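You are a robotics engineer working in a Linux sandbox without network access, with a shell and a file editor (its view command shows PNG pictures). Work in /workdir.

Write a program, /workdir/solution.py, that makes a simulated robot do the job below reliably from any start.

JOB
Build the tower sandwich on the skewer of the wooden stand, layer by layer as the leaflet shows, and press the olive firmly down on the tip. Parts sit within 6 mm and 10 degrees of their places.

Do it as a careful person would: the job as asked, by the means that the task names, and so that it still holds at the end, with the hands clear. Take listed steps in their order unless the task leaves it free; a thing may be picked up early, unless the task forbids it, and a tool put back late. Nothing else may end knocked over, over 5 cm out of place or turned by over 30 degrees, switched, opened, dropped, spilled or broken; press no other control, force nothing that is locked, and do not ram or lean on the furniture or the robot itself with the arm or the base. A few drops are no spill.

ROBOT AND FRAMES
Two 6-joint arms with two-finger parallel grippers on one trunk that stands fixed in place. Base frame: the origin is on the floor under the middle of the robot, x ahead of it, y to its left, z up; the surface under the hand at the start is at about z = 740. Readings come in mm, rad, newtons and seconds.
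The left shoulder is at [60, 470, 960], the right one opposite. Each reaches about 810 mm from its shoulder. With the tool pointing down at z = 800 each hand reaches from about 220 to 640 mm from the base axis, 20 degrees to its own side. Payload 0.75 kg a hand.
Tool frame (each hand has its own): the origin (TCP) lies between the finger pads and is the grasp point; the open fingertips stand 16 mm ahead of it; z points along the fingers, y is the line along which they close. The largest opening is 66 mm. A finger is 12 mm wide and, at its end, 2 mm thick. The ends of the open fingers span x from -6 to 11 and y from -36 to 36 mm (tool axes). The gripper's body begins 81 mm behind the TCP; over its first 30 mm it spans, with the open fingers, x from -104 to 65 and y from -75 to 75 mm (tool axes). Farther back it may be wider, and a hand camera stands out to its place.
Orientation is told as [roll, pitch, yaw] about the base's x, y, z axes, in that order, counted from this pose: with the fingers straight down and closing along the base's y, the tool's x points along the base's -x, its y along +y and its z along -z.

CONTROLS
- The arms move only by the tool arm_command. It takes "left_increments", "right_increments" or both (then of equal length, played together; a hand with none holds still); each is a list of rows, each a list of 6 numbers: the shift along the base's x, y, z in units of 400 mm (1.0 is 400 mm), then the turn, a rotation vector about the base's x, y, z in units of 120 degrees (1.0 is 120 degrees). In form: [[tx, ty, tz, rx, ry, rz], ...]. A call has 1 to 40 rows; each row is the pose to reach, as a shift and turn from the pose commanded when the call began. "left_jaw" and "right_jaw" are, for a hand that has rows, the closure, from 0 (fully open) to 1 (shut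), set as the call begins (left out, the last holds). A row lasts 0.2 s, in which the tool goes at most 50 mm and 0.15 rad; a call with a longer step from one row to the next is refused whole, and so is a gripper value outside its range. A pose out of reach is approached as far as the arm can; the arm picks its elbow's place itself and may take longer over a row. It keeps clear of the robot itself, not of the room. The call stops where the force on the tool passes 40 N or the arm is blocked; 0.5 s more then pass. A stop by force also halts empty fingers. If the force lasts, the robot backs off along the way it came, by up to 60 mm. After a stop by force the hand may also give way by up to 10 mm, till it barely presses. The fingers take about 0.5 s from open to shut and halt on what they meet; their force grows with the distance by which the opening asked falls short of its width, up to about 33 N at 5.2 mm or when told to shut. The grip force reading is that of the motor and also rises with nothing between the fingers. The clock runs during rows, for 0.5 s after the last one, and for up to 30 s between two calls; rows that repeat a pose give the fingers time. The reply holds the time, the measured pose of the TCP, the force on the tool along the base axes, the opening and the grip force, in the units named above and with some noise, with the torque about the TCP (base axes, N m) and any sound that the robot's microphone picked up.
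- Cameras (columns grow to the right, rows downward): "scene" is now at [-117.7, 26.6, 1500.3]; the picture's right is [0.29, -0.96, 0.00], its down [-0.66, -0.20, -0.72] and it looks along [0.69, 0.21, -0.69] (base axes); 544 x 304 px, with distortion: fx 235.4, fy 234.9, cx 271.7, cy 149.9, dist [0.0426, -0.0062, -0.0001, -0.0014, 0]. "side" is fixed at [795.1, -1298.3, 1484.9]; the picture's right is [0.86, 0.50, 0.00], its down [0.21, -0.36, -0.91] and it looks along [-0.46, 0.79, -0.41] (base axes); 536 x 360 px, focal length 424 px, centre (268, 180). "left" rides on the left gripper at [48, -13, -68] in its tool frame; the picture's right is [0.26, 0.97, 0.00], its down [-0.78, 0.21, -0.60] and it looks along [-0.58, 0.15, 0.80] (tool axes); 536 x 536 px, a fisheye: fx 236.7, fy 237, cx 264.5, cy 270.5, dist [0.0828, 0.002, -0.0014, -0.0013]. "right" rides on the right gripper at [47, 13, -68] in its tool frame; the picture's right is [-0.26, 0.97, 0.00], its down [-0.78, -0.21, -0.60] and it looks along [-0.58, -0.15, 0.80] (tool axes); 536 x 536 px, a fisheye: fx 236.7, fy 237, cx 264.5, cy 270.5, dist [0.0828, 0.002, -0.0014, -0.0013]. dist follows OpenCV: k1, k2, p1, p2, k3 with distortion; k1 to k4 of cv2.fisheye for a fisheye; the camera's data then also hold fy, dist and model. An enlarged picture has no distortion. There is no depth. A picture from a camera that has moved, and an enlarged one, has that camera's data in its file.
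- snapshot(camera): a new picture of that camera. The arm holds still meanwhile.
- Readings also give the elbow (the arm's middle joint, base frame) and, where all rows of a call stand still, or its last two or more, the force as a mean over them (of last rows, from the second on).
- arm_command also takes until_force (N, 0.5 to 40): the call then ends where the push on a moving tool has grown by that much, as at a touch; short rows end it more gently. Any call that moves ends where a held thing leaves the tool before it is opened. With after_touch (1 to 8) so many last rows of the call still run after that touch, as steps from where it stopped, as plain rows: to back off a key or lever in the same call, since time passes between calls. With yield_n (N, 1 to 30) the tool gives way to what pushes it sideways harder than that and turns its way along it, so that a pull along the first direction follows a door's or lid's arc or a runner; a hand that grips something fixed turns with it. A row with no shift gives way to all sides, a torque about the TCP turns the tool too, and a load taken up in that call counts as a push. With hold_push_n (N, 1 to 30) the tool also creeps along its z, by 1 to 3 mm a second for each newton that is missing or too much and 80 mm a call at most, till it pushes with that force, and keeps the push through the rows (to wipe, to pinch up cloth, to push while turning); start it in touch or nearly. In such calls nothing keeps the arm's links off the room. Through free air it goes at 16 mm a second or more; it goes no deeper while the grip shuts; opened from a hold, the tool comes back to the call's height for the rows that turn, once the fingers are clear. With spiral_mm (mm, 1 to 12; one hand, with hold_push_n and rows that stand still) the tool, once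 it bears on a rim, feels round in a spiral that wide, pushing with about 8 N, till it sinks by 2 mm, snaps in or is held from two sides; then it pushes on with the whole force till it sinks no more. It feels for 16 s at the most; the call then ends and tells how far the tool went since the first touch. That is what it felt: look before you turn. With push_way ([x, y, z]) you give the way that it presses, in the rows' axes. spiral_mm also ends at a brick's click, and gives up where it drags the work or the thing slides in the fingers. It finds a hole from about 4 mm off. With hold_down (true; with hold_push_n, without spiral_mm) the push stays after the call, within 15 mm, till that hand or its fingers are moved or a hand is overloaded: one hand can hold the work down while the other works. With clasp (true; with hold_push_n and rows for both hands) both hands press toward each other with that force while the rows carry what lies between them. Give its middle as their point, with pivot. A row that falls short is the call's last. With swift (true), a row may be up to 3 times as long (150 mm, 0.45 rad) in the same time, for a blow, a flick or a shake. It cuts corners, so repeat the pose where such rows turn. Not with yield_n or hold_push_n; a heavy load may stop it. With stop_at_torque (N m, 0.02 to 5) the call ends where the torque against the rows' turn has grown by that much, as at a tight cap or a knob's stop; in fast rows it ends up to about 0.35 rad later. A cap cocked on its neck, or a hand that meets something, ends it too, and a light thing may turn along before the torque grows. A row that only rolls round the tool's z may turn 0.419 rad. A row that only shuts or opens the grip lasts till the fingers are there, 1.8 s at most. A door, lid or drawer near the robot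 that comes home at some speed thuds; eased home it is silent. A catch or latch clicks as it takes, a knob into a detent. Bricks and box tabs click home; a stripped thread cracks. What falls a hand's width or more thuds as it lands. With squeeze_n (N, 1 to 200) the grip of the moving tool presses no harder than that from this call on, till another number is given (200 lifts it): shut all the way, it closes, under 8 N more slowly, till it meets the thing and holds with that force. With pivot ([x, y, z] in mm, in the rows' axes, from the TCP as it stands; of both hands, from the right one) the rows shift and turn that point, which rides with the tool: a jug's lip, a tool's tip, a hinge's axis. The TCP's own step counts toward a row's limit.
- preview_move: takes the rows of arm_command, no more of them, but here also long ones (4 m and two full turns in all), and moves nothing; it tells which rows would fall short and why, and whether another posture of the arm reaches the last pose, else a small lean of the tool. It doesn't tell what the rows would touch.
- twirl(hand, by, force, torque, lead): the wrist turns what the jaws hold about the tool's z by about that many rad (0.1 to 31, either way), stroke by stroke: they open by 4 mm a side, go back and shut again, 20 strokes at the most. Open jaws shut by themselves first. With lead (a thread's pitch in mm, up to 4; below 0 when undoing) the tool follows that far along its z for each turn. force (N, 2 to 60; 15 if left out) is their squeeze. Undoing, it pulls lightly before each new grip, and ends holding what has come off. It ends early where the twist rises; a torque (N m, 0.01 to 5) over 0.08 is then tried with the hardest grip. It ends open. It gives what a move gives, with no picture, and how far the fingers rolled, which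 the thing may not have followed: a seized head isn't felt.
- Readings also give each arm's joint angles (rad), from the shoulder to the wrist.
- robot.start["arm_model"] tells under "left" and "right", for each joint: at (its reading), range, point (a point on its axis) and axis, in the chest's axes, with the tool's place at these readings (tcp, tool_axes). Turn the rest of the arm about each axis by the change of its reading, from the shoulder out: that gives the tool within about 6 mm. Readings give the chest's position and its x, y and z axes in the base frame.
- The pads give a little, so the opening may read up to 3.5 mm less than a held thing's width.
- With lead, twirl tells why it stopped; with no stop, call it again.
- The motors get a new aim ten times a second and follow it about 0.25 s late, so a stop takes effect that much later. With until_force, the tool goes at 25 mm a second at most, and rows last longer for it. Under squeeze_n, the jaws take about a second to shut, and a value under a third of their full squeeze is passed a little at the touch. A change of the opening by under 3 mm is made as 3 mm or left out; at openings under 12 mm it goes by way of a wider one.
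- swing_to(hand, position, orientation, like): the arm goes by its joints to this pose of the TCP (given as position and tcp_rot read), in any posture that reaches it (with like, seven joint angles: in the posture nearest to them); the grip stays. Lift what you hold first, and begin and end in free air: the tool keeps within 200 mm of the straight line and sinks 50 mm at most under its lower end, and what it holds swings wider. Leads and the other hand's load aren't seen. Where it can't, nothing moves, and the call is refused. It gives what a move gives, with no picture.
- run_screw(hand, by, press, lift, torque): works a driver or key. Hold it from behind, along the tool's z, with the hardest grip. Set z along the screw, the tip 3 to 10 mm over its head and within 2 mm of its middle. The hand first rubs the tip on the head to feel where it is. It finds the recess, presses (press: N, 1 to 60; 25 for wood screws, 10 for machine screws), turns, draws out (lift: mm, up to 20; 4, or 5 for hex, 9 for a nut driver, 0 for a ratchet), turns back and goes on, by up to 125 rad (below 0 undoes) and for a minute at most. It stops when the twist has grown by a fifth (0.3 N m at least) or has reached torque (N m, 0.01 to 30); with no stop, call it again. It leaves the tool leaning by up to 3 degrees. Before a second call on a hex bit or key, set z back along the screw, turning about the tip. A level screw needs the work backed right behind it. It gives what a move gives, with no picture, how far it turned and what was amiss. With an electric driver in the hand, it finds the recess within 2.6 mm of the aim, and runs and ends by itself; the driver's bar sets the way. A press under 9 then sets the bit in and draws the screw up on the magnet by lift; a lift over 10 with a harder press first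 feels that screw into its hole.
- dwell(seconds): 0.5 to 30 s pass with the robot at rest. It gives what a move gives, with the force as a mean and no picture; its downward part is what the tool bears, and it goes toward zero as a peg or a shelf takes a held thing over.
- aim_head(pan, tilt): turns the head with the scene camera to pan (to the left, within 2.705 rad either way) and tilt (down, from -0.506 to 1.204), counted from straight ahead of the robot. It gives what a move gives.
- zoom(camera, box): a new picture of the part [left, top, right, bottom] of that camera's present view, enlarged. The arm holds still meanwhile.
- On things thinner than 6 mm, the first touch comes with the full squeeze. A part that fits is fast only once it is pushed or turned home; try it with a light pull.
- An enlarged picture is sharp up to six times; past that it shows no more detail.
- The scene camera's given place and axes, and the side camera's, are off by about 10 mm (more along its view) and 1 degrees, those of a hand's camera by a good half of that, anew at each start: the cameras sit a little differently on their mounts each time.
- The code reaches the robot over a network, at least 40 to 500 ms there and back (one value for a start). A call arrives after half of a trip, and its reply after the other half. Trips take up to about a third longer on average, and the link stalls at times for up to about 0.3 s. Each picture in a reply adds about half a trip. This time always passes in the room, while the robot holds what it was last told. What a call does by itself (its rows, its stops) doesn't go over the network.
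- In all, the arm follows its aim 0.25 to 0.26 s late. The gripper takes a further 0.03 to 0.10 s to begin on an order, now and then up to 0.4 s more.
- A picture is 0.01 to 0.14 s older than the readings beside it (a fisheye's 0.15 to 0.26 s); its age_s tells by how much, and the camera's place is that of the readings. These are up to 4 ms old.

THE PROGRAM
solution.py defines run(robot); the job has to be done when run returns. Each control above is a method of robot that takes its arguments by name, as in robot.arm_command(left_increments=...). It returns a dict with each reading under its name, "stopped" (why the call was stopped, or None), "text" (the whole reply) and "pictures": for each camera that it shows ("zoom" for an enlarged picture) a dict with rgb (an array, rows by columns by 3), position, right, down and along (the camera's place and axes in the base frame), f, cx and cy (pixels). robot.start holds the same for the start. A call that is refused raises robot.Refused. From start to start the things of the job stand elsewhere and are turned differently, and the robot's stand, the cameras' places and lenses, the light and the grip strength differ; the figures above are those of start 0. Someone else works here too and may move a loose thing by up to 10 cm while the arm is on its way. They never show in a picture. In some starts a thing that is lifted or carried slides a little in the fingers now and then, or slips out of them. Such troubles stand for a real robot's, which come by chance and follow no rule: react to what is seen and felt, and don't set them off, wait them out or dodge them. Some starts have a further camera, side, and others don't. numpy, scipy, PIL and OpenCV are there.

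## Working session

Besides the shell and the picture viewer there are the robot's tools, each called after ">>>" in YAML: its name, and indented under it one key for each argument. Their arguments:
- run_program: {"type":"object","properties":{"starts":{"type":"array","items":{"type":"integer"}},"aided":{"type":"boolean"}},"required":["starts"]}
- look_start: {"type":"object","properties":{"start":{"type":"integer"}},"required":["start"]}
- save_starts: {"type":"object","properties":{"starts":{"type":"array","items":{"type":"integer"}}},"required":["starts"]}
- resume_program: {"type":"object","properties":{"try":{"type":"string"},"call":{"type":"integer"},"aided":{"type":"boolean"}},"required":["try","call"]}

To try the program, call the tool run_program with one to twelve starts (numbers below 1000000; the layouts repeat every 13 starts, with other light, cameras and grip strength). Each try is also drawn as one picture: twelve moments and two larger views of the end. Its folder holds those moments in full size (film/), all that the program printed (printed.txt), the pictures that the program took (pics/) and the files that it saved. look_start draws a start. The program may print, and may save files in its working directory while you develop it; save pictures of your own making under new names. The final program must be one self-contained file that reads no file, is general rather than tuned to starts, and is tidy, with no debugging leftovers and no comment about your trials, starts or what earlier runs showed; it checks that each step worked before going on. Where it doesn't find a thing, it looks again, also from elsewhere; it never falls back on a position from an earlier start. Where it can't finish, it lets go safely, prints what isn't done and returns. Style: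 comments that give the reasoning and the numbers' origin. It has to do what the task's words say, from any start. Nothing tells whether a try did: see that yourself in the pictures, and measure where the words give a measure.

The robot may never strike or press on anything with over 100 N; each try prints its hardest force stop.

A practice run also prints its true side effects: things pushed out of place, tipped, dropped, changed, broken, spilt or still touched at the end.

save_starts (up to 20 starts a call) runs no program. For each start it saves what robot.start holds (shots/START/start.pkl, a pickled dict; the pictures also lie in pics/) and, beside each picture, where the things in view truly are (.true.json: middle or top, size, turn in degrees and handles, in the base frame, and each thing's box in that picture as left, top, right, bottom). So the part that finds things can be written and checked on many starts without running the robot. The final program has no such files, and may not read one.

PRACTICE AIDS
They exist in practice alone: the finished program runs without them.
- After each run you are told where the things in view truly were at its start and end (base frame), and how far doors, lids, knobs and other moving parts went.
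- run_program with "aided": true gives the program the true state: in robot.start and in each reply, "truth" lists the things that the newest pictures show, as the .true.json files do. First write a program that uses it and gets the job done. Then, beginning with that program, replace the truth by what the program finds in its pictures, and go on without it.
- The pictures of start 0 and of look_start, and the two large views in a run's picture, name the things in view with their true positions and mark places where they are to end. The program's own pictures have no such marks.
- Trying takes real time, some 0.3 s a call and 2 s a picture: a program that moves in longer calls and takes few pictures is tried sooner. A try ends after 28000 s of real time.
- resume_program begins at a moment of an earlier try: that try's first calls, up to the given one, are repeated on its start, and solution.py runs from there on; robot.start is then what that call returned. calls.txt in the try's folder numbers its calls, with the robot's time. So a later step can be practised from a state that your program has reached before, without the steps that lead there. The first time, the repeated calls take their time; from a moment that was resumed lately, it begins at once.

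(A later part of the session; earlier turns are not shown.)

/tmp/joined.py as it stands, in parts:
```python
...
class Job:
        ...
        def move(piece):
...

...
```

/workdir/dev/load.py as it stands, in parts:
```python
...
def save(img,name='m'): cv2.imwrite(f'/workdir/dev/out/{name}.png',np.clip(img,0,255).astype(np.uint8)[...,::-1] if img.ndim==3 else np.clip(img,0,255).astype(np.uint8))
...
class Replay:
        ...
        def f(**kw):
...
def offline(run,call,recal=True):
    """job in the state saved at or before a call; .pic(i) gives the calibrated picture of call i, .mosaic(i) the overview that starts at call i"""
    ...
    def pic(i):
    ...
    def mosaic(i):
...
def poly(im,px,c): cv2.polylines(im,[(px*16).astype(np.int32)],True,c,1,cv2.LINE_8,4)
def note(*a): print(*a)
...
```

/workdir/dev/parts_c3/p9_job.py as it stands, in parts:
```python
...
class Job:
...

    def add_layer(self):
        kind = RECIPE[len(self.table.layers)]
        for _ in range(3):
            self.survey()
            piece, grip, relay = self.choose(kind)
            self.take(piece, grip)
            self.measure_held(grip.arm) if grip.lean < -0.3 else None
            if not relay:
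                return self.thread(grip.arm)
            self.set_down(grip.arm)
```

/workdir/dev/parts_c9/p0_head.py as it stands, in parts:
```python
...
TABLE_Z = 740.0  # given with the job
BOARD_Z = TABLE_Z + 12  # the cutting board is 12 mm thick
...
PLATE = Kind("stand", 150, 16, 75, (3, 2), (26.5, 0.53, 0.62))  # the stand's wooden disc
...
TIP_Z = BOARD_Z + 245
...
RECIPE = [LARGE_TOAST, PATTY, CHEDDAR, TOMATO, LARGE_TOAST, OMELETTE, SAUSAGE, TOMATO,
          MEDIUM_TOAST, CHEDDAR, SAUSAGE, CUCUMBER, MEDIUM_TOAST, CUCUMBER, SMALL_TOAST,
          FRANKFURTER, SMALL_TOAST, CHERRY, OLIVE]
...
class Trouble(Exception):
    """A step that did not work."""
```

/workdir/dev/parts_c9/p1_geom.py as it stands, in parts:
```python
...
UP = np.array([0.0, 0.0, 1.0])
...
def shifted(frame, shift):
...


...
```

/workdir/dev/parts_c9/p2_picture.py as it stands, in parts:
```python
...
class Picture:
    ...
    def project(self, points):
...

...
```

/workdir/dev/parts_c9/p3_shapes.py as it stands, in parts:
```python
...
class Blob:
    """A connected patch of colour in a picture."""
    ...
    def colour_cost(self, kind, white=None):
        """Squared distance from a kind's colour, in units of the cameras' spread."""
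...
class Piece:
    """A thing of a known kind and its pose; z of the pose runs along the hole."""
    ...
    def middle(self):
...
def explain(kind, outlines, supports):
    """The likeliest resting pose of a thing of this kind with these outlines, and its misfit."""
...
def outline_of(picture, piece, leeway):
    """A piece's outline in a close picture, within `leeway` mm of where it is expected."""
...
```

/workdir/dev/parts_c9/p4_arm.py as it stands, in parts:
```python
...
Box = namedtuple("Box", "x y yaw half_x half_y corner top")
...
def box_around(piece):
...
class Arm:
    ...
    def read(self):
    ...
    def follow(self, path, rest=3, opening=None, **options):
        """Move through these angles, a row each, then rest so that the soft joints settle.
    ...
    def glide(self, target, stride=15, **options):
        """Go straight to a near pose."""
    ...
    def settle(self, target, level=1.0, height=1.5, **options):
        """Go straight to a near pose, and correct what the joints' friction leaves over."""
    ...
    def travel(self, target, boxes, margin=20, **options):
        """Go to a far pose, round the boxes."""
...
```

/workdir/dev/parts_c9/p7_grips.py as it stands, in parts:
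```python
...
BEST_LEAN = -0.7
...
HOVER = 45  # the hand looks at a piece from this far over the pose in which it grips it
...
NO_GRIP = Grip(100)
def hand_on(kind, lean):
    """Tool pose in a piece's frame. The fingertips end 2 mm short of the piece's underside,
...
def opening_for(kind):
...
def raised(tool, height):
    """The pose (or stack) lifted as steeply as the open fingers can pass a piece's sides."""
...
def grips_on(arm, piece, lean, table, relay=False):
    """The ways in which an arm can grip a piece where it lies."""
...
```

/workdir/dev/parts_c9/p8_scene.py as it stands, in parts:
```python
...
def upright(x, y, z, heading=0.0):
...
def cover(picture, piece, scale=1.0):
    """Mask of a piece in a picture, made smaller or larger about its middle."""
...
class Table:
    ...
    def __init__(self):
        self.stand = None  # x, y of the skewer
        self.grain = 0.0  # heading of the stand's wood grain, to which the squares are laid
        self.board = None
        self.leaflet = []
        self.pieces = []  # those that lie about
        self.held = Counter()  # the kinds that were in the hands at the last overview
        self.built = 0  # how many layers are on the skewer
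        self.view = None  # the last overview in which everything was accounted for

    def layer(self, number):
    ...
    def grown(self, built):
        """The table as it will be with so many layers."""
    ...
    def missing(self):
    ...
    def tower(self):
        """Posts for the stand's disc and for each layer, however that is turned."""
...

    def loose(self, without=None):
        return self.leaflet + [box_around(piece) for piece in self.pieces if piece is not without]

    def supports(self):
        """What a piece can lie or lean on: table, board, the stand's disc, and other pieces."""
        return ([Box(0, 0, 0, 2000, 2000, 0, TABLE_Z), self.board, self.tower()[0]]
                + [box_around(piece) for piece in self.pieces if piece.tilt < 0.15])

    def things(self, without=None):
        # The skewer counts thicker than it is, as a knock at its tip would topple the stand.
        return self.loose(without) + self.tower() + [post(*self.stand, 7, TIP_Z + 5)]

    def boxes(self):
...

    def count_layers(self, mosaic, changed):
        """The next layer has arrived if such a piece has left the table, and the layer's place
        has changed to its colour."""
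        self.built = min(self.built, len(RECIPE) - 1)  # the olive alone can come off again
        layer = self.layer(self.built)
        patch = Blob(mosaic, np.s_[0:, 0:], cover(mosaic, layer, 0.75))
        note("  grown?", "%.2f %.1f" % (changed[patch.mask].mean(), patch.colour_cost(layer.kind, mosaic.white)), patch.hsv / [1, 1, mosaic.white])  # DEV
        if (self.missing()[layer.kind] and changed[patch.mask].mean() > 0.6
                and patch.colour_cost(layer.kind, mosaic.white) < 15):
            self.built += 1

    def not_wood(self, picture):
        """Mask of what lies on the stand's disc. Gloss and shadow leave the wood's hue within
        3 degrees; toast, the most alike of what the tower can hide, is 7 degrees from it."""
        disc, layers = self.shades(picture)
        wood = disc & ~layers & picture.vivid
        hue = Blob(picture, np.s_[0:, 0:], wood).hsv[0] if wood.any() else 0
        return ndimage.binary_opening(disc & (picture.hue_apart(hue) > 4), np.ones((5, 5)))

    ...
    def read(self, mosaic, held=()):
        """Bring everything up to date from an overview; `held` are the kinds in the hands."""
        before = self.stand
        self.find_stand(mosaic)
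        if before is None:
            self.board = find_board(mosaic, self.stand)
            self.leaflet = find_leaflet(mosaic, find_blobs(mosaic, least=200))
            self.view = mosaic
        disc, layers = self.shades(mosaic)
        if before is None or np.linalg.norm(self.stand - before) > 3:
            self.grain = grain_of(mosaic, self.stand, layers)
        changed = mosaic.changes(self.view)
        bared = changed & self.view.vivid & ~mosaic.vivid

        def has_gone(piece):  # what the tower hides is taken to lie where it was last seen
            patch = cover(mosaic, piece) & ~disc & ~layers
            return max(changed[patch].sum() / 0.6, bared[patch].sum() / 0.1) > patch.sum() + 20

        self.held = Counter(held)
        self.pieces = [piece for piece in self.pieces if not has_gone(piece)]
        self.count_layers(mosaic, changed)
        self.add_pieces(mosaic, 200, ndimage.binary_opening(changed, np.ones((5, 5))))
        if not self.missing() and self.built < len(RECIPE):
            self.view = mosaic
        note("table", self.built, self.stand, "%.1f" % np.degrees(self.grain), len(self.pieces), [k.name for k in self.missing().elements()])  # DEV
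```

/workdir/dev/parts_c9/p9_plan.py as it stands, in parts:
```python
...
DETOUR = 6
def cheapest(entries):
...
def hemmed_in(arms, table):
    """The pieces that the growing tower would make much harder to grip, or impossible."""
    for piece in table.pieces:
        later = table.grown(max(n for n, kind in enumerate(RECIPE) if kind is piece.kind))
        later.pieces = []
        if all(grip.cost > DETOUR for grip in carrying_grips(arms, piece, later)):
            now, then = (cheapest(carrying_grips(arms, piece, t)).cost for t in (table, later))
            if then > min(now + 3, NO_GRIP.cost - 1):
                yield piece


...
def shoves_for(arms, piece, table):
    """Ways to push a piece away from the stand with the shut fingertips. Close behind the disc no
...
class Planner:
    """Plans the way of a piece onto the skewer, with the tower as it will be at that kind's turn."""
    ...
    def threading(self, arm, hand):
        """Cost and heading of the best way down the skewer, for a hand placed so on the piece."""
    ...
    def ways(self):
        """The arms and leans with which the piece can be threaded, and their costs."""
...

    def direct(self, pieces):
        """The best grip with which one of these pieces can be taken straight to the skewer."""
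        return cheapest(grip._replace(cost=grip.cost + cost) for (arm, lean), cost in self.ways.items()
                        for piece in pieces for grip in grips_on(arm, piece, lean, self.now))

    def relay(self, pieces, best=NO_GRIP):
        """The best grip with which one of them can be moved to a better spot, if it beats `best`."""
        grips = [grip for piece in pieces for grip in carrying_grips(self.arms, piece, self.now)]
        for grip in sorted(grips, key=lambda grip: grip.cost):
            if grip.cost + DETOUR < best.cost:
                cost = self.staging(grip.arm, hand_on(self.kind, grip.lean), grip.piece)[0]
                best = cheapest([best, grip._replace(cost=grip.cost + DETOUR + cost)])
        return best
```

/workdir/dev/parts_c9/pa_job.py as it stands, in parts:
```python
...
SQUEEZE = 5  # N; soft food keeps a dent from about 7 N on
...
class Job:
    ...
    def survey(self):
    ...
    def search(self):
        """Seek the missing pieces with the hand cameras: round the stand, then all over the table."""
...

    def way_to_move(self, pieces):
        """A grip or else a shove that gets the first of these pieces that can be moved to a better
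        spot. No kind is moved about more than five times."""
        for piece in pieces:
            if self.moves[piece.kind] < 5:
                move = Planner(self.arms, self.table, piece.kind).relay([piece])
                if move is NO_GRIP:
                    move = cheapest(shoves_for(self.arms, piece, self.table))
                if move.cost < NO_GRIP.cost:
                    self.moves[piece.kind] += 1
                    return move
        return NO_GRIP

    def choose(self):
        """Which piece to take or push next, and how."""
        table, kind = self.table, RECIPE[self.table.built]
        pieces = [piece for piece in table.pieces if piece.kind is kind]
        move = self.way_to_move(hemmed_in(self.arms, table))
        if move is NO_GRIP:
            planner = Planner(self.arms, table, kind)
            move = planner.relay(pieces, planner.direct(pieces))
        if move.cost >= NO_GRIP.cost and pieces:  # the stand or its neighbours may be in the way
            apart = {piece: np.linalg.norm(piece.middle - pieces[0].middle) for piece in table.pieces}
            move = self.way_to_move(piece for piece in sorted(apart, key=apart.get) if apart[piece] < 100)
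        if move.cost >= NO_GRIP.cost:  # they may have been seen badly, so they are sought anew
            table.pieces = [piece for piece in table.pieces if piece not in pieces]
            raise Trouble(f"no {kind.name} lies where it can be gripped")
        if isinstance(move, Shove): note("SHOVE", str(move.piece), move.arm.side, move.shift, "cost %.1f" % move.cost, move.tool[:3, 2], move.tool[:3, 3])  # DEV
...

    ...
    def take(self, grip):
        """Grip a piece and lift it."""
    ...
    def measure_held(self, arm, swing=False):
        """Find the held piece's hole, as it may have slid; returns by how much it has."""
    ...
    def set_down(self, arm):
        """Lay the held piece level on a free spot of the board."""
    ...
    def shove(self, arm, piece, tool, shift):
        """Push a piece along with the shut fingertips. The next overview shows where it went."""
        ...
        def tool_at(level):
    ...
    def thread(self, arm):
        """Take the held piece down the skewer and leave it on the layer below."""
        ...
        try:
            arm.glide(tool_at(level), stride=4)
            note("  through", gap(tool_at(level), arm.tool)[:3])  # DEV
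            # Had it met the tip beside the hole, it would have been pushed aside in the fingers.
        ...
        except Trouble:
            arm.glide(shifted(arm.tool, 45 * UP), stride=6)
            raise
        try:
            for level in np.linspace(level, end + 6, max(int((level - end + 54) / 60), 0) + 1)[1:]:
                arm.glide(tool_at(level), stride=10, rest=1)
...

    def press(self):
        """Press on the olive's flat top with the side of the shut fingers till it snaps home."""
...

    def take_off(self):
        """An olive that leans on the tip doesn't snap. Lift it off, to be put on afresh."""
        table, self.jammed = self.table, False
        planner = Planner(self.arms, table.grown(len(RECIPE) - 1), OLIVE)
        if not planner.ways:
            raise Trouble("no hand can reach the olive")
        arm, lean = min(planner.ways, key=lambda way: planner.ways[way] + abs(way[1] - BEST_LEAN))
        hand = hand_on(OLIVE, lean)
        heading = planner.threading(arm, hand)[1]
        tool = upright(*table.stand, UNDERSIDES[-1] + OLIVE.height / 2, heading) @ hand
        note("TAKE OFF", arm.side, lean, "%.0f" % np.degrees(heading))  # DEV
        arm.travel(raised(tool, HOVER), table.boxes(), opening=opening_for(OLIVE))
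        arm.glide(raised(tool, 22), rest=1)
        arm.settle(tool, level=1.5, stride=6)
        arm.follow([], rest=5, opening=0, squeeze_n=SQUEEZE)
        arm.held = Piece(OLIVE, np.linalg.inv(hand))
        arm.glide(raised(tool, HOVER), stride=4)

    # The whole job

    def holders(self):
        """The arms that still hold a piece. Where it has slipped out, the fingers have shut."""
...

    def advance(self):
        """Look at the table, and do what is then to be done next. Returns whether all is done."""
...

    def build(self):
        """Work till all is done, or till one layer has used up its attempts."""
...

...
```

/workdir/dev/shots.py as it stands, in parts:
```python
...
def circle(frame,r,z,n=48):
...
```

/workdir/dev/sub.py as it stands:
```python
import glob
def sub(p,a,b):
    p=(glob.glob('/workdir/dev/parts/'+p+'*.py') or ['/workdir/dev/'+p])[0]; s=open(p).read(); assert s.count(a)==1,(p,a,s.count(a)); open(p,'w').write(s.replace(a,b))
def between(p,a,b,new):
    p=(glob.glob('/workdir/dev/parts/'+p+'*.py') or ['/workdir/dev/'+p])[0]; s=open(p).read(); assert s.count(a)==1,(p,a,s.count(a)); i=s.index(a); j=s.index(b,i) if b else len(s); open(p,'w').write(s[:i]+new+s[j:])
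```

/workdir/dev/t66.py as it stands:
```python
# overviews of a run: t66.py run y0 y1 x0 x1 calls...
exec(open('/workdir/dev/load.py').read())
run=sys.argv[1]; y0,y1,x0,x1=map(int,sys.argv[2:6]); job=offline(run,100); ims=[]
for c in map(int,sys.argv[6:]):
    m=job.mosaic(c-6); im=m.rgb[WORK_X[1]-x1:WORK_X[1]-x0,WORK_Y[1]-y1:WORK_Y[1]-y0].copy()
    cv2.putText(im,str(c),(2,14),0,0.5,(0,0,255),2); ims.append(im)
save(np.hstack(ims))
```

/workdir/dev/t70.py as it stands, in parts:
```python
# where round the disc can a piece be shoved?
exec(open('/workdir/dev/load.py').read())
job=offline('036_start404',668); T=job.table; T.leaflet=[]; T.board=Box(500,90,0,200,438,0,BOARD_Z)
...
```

```bash
cd /workdir; for r in runs/042*; do echo "== $r"; grep -h "DROP\|SHOVE\|Trouble\|Error" $r/log.txt | grep -v "on purpose" | cut -c1-130; done
```

```text
== runs/042_start701
 152 DROP large toast [ 446.52   42.56 1027.41]
 352 DROP omelette [523.45 210.74 848.81]
 398 DROP sausage [ 463.25 -358.57  766.91]
 449 DROP tomato [ 447.99    5.25 1060.74]
 500 <run_path>.Trouble: no tomato lies where it can be gripped < advance:2113 choose:1858
 547 <run_path>.Trouble: no tomato lies where it can be gripped < advance:2113 choose:1858
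 594 <run_path>.Trouble: no tomato lies where it can be gripped < advance:2113 choose:1858
 641 <run_path>.Trouble: no tomato lies where it can be gripped < advance:2113 choose:1858
 688 <run_path>.Trouble: no tomato lies where it can be gripped < advance:2113 choose:1858
 735 <run_path>.Trouble: no tomato lies where it can be gripped < advance:2113 choose:1858
 782 <run_path>.Trouble: no tomato lies where it can be gripped < advance:2113 choose:1858
 829 <run_path>.Trouble: no tomato lies where it can be gripped < advance:2113 choose:1858
 877 <run_path>.Trouble: no tomato lies where it can be gripped < advance:2113 choose:1858
 924 <run_path>.Trouble: no tomato lies where it can be gripped < advance:2113 choose:1858
 971 <run_path>.Trouble: no tomato lies where it can be gripped < advance:2113 choose:1858
1018 <run_path>.Trouble: no tomato lies where it can be gripped < advance:2113 choose:1858
== runs/042_start702
 150 DROP olive [397.27 124.41 820.38]
 238 DROP cheddar [437.14 -19.16 996.2 ]
 362 DROP omelette [467.8  136.55 864.26]
 413 DROP sausage [ 476.15 -225.68  835.86]
 495 DROP medium toast [518.62 476.13 769.7 ]
 675 DROP cucumber [ 382.76 -231.82  765.27]
 727 DROP small toast [593.84 110.64 988.75]
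 773 DROP frankfurter [457.89 313.37 791.33]
 852 DROP cherry tomato [398.17  57.41 787.13]
== runs/042_start703
 148 DROP large toast [577.48 507.65 774.25]
 207 DROP chicken patty [ 390.05  155.04 1031.31]
 219 <run_path>.Trouble: the chicken patty doesn't lie as it seemed to < advance:2120 take:1894 locate:1881
 237 <run_path>.Trouble: the chicken patty doesn't lie as it seemed to < advance:2120 take:1894 locate:1881
 286 <run_path>.Trouble: no chicken patty lies where it can be gripped < advance:2113 choose:1858
 333 <run_path>.Trouble: no chicken patty lies where it can be gripped < advance:2113 choose:1858
 380 <run_path>.Trouble: no chicken patty lies where it can be gripped < advance:2113 choose:1858
 411 <run_path>.Trouble: the chicken patty doesn't lie as it seemed to < advance:2120 take:1894 locate:1881
 433 <run_path>.Trouble: the chicken patty isn't where it should be < advance:2120 take:1894 locate:1869 outline_of:664 best_blob:
 482 <run_path>.Trouble: no chicken patty lies where it can be gripped < advance:2113 choose:1858
 505 <run_path>.Trouble: the chicken patty isn't where it should be < advance:2120 take:1894 locate:1869 outline_of:661 best_blob:
 530 <run_path>.Trouble: the chicken patty isn't where it should be < advance:2120 take:1894 locate:1869 outline_of:664 best_blob:
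 546 <run_path>.Trouble: the chicken patty doesn't lie as it seemed to < advance:2120 take:1894 locate:1881
 561 <run_path>.Trouble: the chicken patty doesn't lie as it seemed to < advance:2120 take:1894 locate:1881
== runs/042_start704
 147 DROP large toast [584.68 290.63 899.77]
 231 DROP cheddar [307.35 -10.95 850.24]
 436 <run_path>.Trouble: the tomato sits awry in the fingers < advance:2122 thread:2016 aim:1992
 446 DROP tomato [ 401.26 -164.27  928.47]
 502 DROP medium toast [ 422.98   76.29 1018.42]
 635 DROP cucumber [ 436.64 -186.34  846.93]
 752 DROP small toast [408.3  319.31 868.86]
 799 DROP frankfurter [254.32  56.56 848.43]
 911 DROP olive [476.71  -5.94 892.64]
 923 <run_path>.Trouble: the olive can't be gripped as planned < advance:2120 take:1898
== runs/042_start705
 145 DROP large toast [504.91 517.46 770.51]
 196 DROP chicken patty [ 478.61   90.01 1116.01]
 212 DROP cheddar [539.07 -78.05 761.11]
 346 DROP omelette [439.87 261.83 849.99]
 461 DROP medium toast [523.42 193.29 996.64]
 566 DROP sausage [ 453.75 -260.58  786.41]
 743 DROP frankfurter [371.77 166.45 883.32]
 790 DROP small toast [336.33 117.51 767.67]
 836 DROP cherry tomato [347.98 -94.3  788.37]
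== runs/042_start706
 184 DROP chicken patty [ 510.     86.29 1012.02]
 277 DROP cheddar [ 295.82 -112.56  775.72]
 359 DROP large toast [671.39 380.82 749.63]
 459 DROP sausage [430.06 -32.7  941.05]
 545 DROP medium toast [378.58 241.03 838.86]
 628 <run_path>.Trouble: the sausage sits awry in the fingers < advance:2122 thread:2016 aim:1992
 686 DROP cucumber [ 365.6  -353.66  777.7 ]
 828 DROP frankfurter [325.43 169.71 778.61]
 877 DROP small toast [283.24  66.31 912.07]
 924 DROP cherry tomato [ 397.34 -104.71  851.11]
 954 <run_path>.Trouble: the right arm stopped in row 4 (right hand): the held thing left the tool; the commanded pose is now the 
1003 <run_path>.Trouble: no cherry tomato lies where it can be gripped < advance:2113 choose:1858
1053 <run_path>.Trouble: no cherry tomato lies where it can be gripped < advance:2113 choose:1858
1100 <run_path>.Trouble: no cherry tomato lies where it can be gripped < advance:2113 choose:1858
1148 <run_path>.Trouble: no cherry tomato lies where it can be gripped < advance:2113 choose:1858
1195 <run_path>.Trouble: no cherry tomato lies where it can be gripped < advance:2113 choose:1858
1242 <run_path>.Trouble: no cherry tomato lies where it can be gripped < advance:2113 choose:1858
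1291 <run_path>.Trouble: no cherry tomato lies where it can be gripped < advance:2113 choose:1858
1340 <run_path>.Trouble: no cherry tomato lies where it can be gripped < advance:2113 choose:1858
1387 <run_path>.Trouble: no cherry tomato lies where it can be gripped < advance:2113 choose:1858
1435 <run_path>.Trouble: no cherry tomato lies where it can be gripped < advance:2113 choose:1858
1483 <run_path>.Trouble: no cherry tomato lies where it can be gripped < advance:2113 choose:1858
```

```bash
cd /workdir && awk '$1>=190 && $1<=235' runs/042_start705/log.txt | cut -c1-150; echo; awk '$1>=205 && $1<=440' runs/042_start703/log.txt | cut -c1-150 | head -40; echo; awk '$1>=920 && $1<=1010' runs/042_start706/log.txt | cut -c1-150; python3 dev/t66.py 042_start705 -30 210 340 640 184 205
```

```text
 190   locate [0.48 0.41 0.02] [ 0. -0.  1.] 0.40
 190     both [ 0.45  0.37 -0.  ] [0. 0. 1.] 0.25
 192   at grip [ 0.41  0.07 -0.83 -0.15  0.06  0.08]
 195   held [0.15 0.7 ] 0.75 swing 0.2 0.88 width 52.0 3.5
 196 DROP chicken patty [ 478.61   90.01 1116.01]
 197   [heard: thud]
 198 <run_path>.Trouble: the left arm stopped: dropped on purpose < advance:2122 thread:2016 aim:1998 travel:984 arrive:904
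 206   grown? 0.67 2.6 [32.61  0.57  0.67]
 206 table 2 [448.46  93.46] 90.2 17 []
 206 LAYER 3 cheddar at (541, -76, 756) tilt 0.00 right lean -0.7 cost 6.1 heading -110 RELAY
 208   locate [ 0.16 -1.18 -0.04] [-0.  0.  1.] 1.00
 208     both [ 0.27 -0.83 -0.05] [-0.  0.  1.] 0.58
 210   at grip [-0.34  1.44  0.66  0.25 -0.05  0.08]
 212 DROP cheddar [539.07 -78.05 761.11]
 214 <run_path>.Trouble: the right arm stopped: dropped on purpose < advance:2117 take:1918 glide:899 arrive:904
 222   grown? 0.00 16.7 [30.9   0.58  0.54]
 222   found cheddar at (539, -77, 756) tilt 0.00
 222 table 2 [448.47  93.46] 90.2 17 []
 222 LAYER 3 cheddar at (416, -118, 756) tilt 0.00 right lean -0.7 cost 6.1 heading -69 RELAY
 224   locate [ 0.8  -0.81 -0.07] [-0.  0.  1.] 0.64
 224     both [ 0.73 -0.8  -0.08] [-0.  0.  1.] 0.51
 226   at grip [ 0.22  0.17  0.11 -0.13  0.11 -0.22]
 228   set down at [373.47 -25.   756.5 ] 160

 206   tip [0.65 0.35] 0.56 heading 40 cost 0.0
 207 DROP chicken patty [ 390.05  155.04 1031.31]
 208   [heard: thud]
 209 <run_path>.Trouble: the left arm stopped: dropped on purpose < advance:2122 thread:2016 aim:2005 glide:899 arrive:904
 217   grown? 0.08 6.6 [35.33  0.53  0.84]
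 217   found chicken patty at (399, 167, 778) tilt 0.00
 217 table 1 [378.17 117.24] 98.7 18 []
 217 LAYER 2 chicken patty at (399, 167, 778) tilt 0.00 left lean -0.75 cost 0.2 heading 53 
 219   merged
 219   locate [-3.91 -2.48 -0.  ] [-0.  0.  1.] 2.77
 219     both [-3.88 -2.46  0.  ] [-0. -0.  1.] 2.63
 219 <run_path>.Trouble: the chicken patty doesn't lie as it seemed to < advance:2120 take:1894 locate:1881
 227   grown? 0.00 6.7 [35.53  0.53  0.84]
 227 table 1 [378.17 117.25] 98.7 17 ['chicken patty']
 233   found chicken patty at (367, 165, 779) tilt 0.00
 234 LAYER 2 chicken patty at (367, 165, 779) tilt 0.00 left lean -0.75 cost 0.2 heading 101 
 236   merged
 236   locate [ 6.08  0.61 -0.  ] [-0. -0.  1.] 4.64
 237   merged
 237   locate [4.58 0.58 0.  ] [-0. -0.  1.] 4.60
 237 <run_path>.Trouble: the chicken patty doesn't lie as it seemed to < advance:2120 take:1894 locate:1881
 245   grown? 0.00 6.7 [35.59  0.53  0.84]
 245 table 1 [378.16 117.24] 98.7 17 ['chicken patty']
 286 <run_path>.Trouble: no chicken patty lies where it can be gripped < advance:2113 choose:1858
 293   grown? 0.00 6.6 [35.37  0.53  0.84]
 293 table 1 [378.16 117.22] 98.7 17 ['chicken patty']
 333 <run_path>.Trouble: no chicken patty lies where it can be gripped < advance:2113 choose:1858
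 340   grown? 0.00 6.8 [35.5   0.52  0.84]
 340 table 1 [378.16 117.24] 98.7 17 ['chicken patty']
 380 <run_path>.Trouble: no chicken patty lies where it can be gripped < advance:2113 choose:1858
 387   grown? 0.00 6.7 [35.53  0.53  0.84]
 387 table 1 [378.16 117.26] 98.7 17 ['chicken patty']
 407   found chicken patty at (442, 100, 779) tilt 0.00
 408 LAYER 2 chicken patty at (442, 100, 779) tilt 0.00 left lean -0.7 cost 2.9 heading 29 
 410   merged
 410   locate [-11.51   4.16   0.  ] [ 0. -0.  1.] 5.31
 411   merged
 411   locate [-1.76  5.32 -0.  ] [-0.  0.  1.] 4.64
 411 <run_path>.Trouble: the chicken patty doesn't lie as it seemed to < advance:2120 take:1894 locate:1881
 419   grown? 0.00 6.5 [35.27  0.53  0.84]

 920   at grip [-0.07 -0.04  1.28  0.08 -0.09 -0.04]
 923   held [0.45 0.55] 0.69 swing 1.5 0.62 width 23.2 5.7
 924 DROP cherry tomato [ 397.34 -104.71  851.11]
 925   [heard: thud]
 926 <run_path>.Trouble: the right arm stopped: dropped on purpose < advance:2122 thread:2016 aim:1998 travel:984 arrive:904
 934   grown? 0.00 105.3 [36.32  0.45  0.81]
 934   found cherry tomato at (373, -112, 765) tilt 1.57
 934 table 17 [439.32  48.04] 89.7 2 []
 934 LAYER 18 cherry tomato at (373, -112, 765) tilt 1.57 right lean -0.7 cost 0.5 heading -37 
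 936   locate [ 0.19 -0.32 -0.05] [0.02 1.   0.  ] 0.37
 936     both [ 0.23 -0.26 -0.07] [0.01 1.   0.  ] 0.31
 938   locate [ 0.43 -0.37  0.02] [ 0.05  1.   -0.  ] 0.48
 938     both [ 0.41 -0.27 -0.01] [0.03 1.   0.  ] 0.38
 940   at grip [-0.72 -0.28  0.2  -0.11 -0.12  0.07]
 943   held [-3.6   0.55] 0.45 swing 3.5 0.41 width 23.2 5.3
 945   tip [-0.4  -0.55] 0.44 heading -152 cost 0.0
 947   held [-0.6 -0.8] 0.45 swing 0.0 0.00 width 23.2 5.2
 949   through [ 0.09 -0.31  8.98]
 950   held [ 1.2  -0.65] 0.54 swing 0.0 0.00 width 22.9 4.6
 951   [arm_command stopped: stopped in row 4 (right hand): the held thing left the tool; the commanded pose is now the measured one]
 954 <run_path>.Trouble: the right arm stopped in row 4 (right hand): the held thing left the tool; the commanded pose is now the measured one < advan
 963   grown? 0.25 94.0 [34.91  0.5   0.75]
 963 table 17 [439.31  48.04] 89.7 1 ['cherry tomato']
1003 <run_path>.Trouble: no cherry tomato lies where it can be gripped < advance:2113 choose:1858
1010   grown? 0.27 93.7 [34.73  0.49  0.75]
1010 table 17 [439.32  48.04] 89.7 1 ['cherry tomato']Traceback (most recent call last):
  File "/workdir/dev/t66.py", line 5, in <module>
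    m=job.mosaic(c-6); im=m.rgb[WORK_X[1]-x1:WORK_X[1]-x0,WORK_Y[1]-y1:WORK_Y[1]-y0].copy()
  File "<string>", line 47, in mosaic
  File "<string>", line 43, in pic
KeyError: 'camera'
```

```bash
cd /workdir && grep -h " table " runs/042_start705/log.txt | head -5; cat > dev/t71.py <<'EOF'
# overview crops round the stand: t71.py run:call ...
exec(open('/workdir/dev/load.py').read())
ims=[]
for a in sys.argv[1:]:
    run,c=a.split(':'); c=int(c); job=offline(run,c); m=job.mosaic(c-6)
    p=m.project([(*job.table.stand,BOARD_Z+70)])[0].astype(int)
    im=np.pad(m.rgb,((150,150),(150,150),(0,0)))[p[1]:p[1]+300,p[0]+25:p[0]+275].copy()
    im=cv2.resize(im,None,fx=1.5,fy=1.5,interpolation=cv2.INTER_CUBIC)
    cv2.putText(im,a[4:],(2,14),0,0.5,(0,0,255),2); ims.append(im)
save(np.hstack(ims))
EOF
python3 dev/t71.py 042_start705:206 042_start703:217 042_start706:963 042_start701:459 2>&1 | tail -3;  grep -h " table " runs/042_start701/log.txt | sed -n 10,14p
```

```text
  13 table 0 [446.28 101.08] 89.2 19 []
  70 table 0 [448.67  93.43] 90.2 19 []
 132 table 0 [448.46  93.46] 90.2 19 []
 139 table 0 [448.46  93.46] 90.2 19 []
 155 table 0 [448.47  93.46] 90.2 19 []
  File "<string>", line 47, in mosaic
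  File "<string>", line 43, in pic
KeyError: 'camera'
 313 table 4 [466.75  20.11] 8.7 15 []
 344 table 5 [466.89  20.15] 8.7 14 []
 362 table 5 [466.89  20.16] 8.7 14 []
 392 table 6 [466.82  20.15] 8.7 13 []
 408 table 6 [466.82  20.15] 8.7 13 []
```

```bash
cd /workdir && grep -h " table " runs/042_start701/log.txt | sed -n 15,17p; python3 dev/t71.py 042_start705:206 042_start703:217 042_start706:963 2>&1 | tail -3
```

```text
 440 table 7 [466.82  20.15] 8.7 12 []
 460 table 7 [466.82  20.16] 8.7 11 ['tomato']
 507 table 7 [466.82  20.16] 8.7 11 ['tomato']
```

View /workdir/dev/out/m.png

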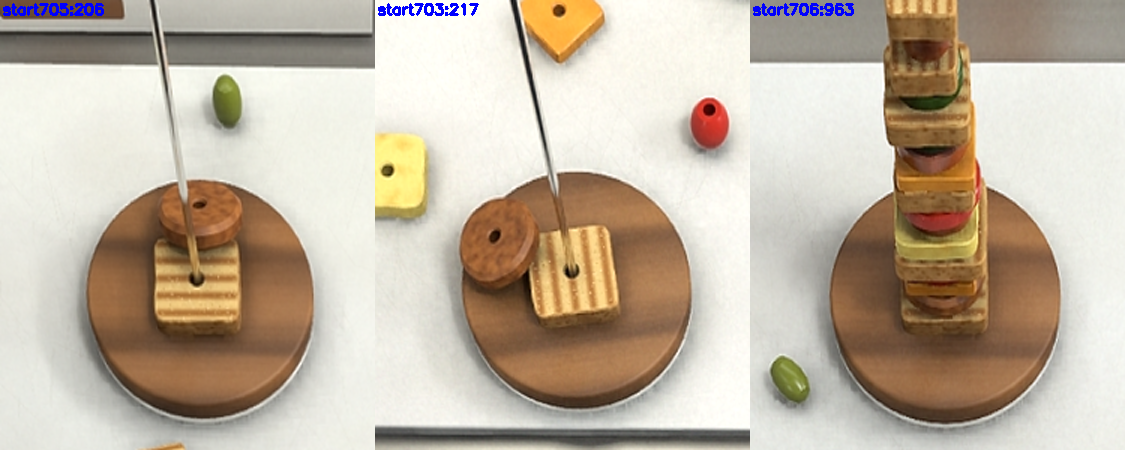

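```bash
cd /workdir && cat > /tmp/v.py <<'EOF'
exec(open('/workdir/dev/load.py').read())
job=offline('042_start706',963)
w=job.pic(957).rgb; m=job.mosaic(957).rgb
ps=[cv2.resize(job.pic(i).rgb,(300,300)) for i in (943,947,950)]
top=np.hstack(ps+[np.zeros((300,100,3))])
save(np.vstack([top,cv2.resize(m,(1000,538))]))
EOF
python3 /tmp/v.py
```

```text
(no output)
```

View /workdir/dev/out/m.png

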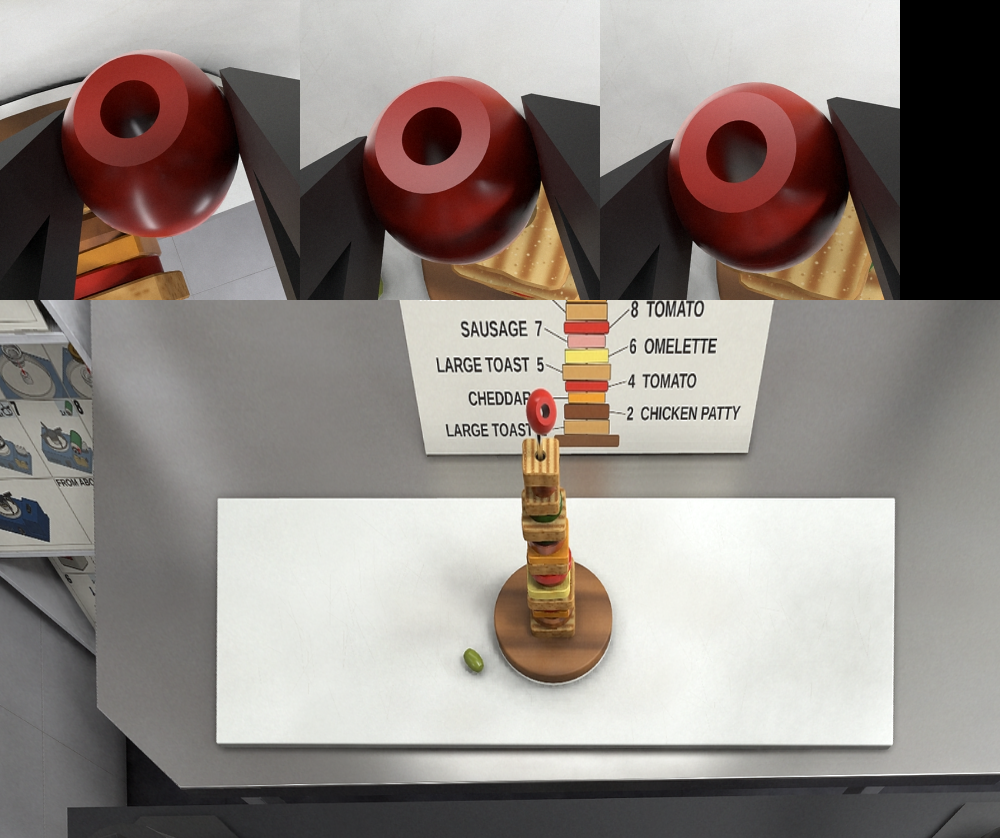

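```bash
cd /workdir
cat > /tmp/e.py <<'EOF'
exec(open('/workdir/dev/sub.py').read())
sub('p8','''        self.view = None  # the last overview in which everything was accounted for
''','''        self.awaited = False  # whether the next layer may have gone onto the skewer
        self.perched = False  # whether it hangs on the tip instead
        self.view = None  # the last overview with everything accounted for, and nothing on the disc
''')
sub('p8','''    def loose(self, without=None):''','''    def bears(self, piece):
        """Whether a piece has fallen on the stand's disc."""
        return np.linalg.norm(piece.middle[:2] - self.stand) < PLATE.width / 2

    def loose(self, without=None):''')
between('p8','    def supports(self):','    def things(','''    def supports(self):
        """What a piece can lie or lean on: table, board, disc, the lowest layers, and other pieces."""
        level = [self.layer(n) for n in range(min(self.built, 3))] + self.pieces
        return ([Box(0, 0, 0, 2000, 2000, 0, TABLE_Z), self.board, self.tower()[0]]
                + [box_around(piece) for piece in level if piece.tilt < 0.15])

''')
between('p8','    def count_layers(','    def not_wood','''    def count_layers(self, mosaic, changed):
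        """The next layer has arrived if such a piece has left the table, and the layer's place
        has changed to its colour."""
        self.built = min(self.built, len(RECIPE) - 1)  # the olive alone can come off again
        layer = self.layer(self.built)

        def shows(piece):
            patch = Blob(mosaic, np.s_[0:, 0:], cover(mosaic, piece, 0.75))
            note("  grown?" if piece is layer else "  perched?", "%.2f %.1f" % (changed[patch.mask].mean(), patch.colour_cost(layer.kind, mosaic.white)), patch.hsv / [1, 1, mosaic.white])  # DEV
            return changed[patch.mask].mean() > 0.6 and patch.colour_cost(piece.kind, mosaic.white) < 15

        gone = self.awaited and self.missing()[layer.kind] > 0
        arrived = gone and shows(layer)
        self.perched = gone and not arrived and shows(Piece(layer.kind, upright(*self.stand, TIP_Z)))
        self.built += int(arrived)

''')
sub('p8','''        if not self.missing() and self.built < len(RECIPE):
''','''        if not (self.missing() or any(map(self.bears, self.pieces))) and self.built < len(RECIPE):
''')
sub('p9','''    """The pieces that the growing tower would make much harder to grip, or impossible."""
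    for piece in table.pieces:
''','''    """The pieces that lie on the stand, or that the growing tower would make much harder to grip."""
    yield from filter(table.bears, table.pieces)
    for piece in table.pieces:
''')
between('p9','    def direct(','    def relay(','''    def direct(self, pieces):
        """The best grip with which one of these pieces can be taken straight to the skewer. One that
        lies on its side is rather stood up first, as it may come to sit askew in the fingers."""
        return cheapest(grip._replace(cost=grip.cost + cost + 3 * DETOUR * (piece.tilt > 1))
                        for (arm, lean), cost in self.ways.items()
                        for piece in pieces for grip in grips_on(arm, piece, lean, self.now))

''')
between('pa','    def way_to_move(','    def choose(','''    def way_to_move(self, pieces):
        """A grip or else a shove for the first of these pieces that can be got to a better spot."""
        for piece in pieces:
            tries = self.moves[piece.kind]
            if tries < 6:
                moves = [Planner(self.arms, self.table, piece.kind).relay([piece]),
                         cheapest(shoves_for(self.arms, piece, self.table))]
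                moves = [move for move in moves if move.cost < NO_GRIP.cost]
                if moves:  # on the wood a piece is hard to make out, so there both are tried by turns
                    self.moves[piece.kind] += 1
                    return moves[tries % len(moves) if self.table.bears(piece) else 0]
        return NO_GRIP

''')
sub('pa','''            arm.glide(tool_at(level), stride=4)
''','''            arm.settle(tool_at(level), level=4, height=4, stride=4)
''')
sub('pa','''            arm.glide(shifted(arm.tool, 45 * UP), stride=6)
            raise
''','''            arm.glide(shifted(arm.tool, 45 * UP), stride=6)
            raise
        self.table.awaited = True
''')
between('pa','    def take_off(','    # The whole job','''    def take_off(self):
        """Lift off a piece that leans on the tip, to be put on afresh. So an olive doesn't snap,
        and another piece doesn't slide down."""
        table, self.jammed = self.table.grown(min(self.table.built, len(RECIPE) - 1)), False
        kind = RECIPE[table.built]
        planner = Planner(self.arms, table, kind)
        if not planner.ways:
            raise Trouble(f"no hand can reach the {kind.name}")
        arm, lean = min(planner.ways, key=lambda way: planner.ways[way] + abs(way[1] - BEST_LEAN))
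        hand = hand_on(kind, lean)
        tool = upright(*table.stand, TIP_Z + 1, planner.threading(arm, hand)[1]) @ hand
        note("TAKE OFF", kind.name, arm.side, lean)  # DEV
        arm.travel(raised(tool, HOVER), table.boxes(), opening=opening_for(kind))
        arm.glide(raised(tool, 22), rest=1)
        arm.settle(tool, level=1.5, stride=6)
        arm.follow([], rest=5, opening=0, squeeze_n=SQUEEZE)
        arm.held = Piece(kind, np.linalg.inv(hand))
        arm.glide(raised(tool, HOVER), stride=4)

''')
between('pa','    def advance(self):','    def build(','''    def add_layer(self):
        """Thread the next piece, or first move one that lies badly."""
        table, kind = self.table, RECIPE[self.table.built]
        if table.missing() - self.sought or all(piece.kind is not kind for piece in table.pieces):
            self.search()
            if self.sought[kind] and not table.awaited:  # it may have fallen onto the skewer
                table.awaited = True
                return
        move, table.awaited = self.choose(), False
        if isinstance(move, Shove):
            self.shove(move.arm, move.piece, move.tool, move.shift)
        elif move.relay:
            self.take(move)
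            self.set_down(move.arm)
        else:
            self.take(move)
            self.measure_held(move.arm, swing=True)
            self.thread(move.arm)
            for arm in self.arms:
                arm.mishaps = []

    def advance(self):
        """Look at the table, and do what is then to be done next. Returns whether all is done."""
        self.survey()
        complete = self.table.built == len(RECIPE)
        if self.holders():  # after a mishap, it is laid down and taken afresh
            self.set_down(self.holders()[0])
        elif complete and self.snapped:
            return True
        elif self.table.perched or (complete and self.jammed):
            self.take_off()
        elif complete:
            self.press()
        else:
            self.add_layer()
        return False

''')
EOF
python3 /tmp/e.py && cat > /tmp/v.py <<'EOF'
exec(open('/workdir/dev/load.py').read())
for run,c,looks in (('042_start703',217,[219]),('042_start705',206,[]),('042_start706',963,[])):
    job=offline(run,c-3); T=job.table; T.awaited='706' in run
    T.read(job.mosaic(c-6))
    print(run,T.built,T.perched)
    for p in T.pieces:
        if T.bears(p):
            print(p,p.axis)
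            print([ (m.arm.side,m.cost,type(m).__name__) for m in (job.way_to_move([p]),job.way_to_move([p])) if m.arm])
            for i in looks:
                P=job.pic(i); T.pieces.remove(p); o=outline_of(P,p,12); f,mis=explain(p.kind,[o],T.supports()); print(f[:3,3],f[:3,2],mis)
                im=P.rgb.copy(); poly(im,cv2.convexHull(P.project(Piece(p.kind,f).surface).astype(np.float32))[:,0],(0,255,0))
                for q in P.project(o.eye+np.c_[o.points,np.full(len(o.points),o.range)]@o.axes.T): cv2.circle(im,tuple(q.astype(int)),2,(0,0,255),-1)
                save(im)
EOF
python3 /tmp/v.py
```

```text
  found chicken patty at (397, 165, 786) tilt 0.38
table 1 [378.17 117.24] 98.7 18 []
042_start703 1 False
chicken patty at (397, 165, 786) [0.23 0.29 0.93]
[('left', np.float64(6.810750554340953), 'Grip'), ('left', np.float64(3.2812287354783924), 'Shove')]
  merged
[393.89 164.1  785.73] [-0.14  0.3   0.94] 1.138648380321331
  found chicken patty at (476, 70, 798) tilt 1.13
table 1 [448.46  93.46] 90.2 18 []
042_start705 1 False
chicken patty at (476, 70, 798) [ 0.79 -0.44  0.43]
[('right', np.float64(17.64881117113576), 'Grip'), ('right', np.float64(17.64881117113576), 'Grip')]
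  grown? 0.25 94.0 [34.91  0.5   0.75]
  perched? 0.96 0.7 [4.31 0.73 0.75]
table 17 [439.31  48.04] 89.7 1 ['cherry tomato']
042_start706 17 True
```

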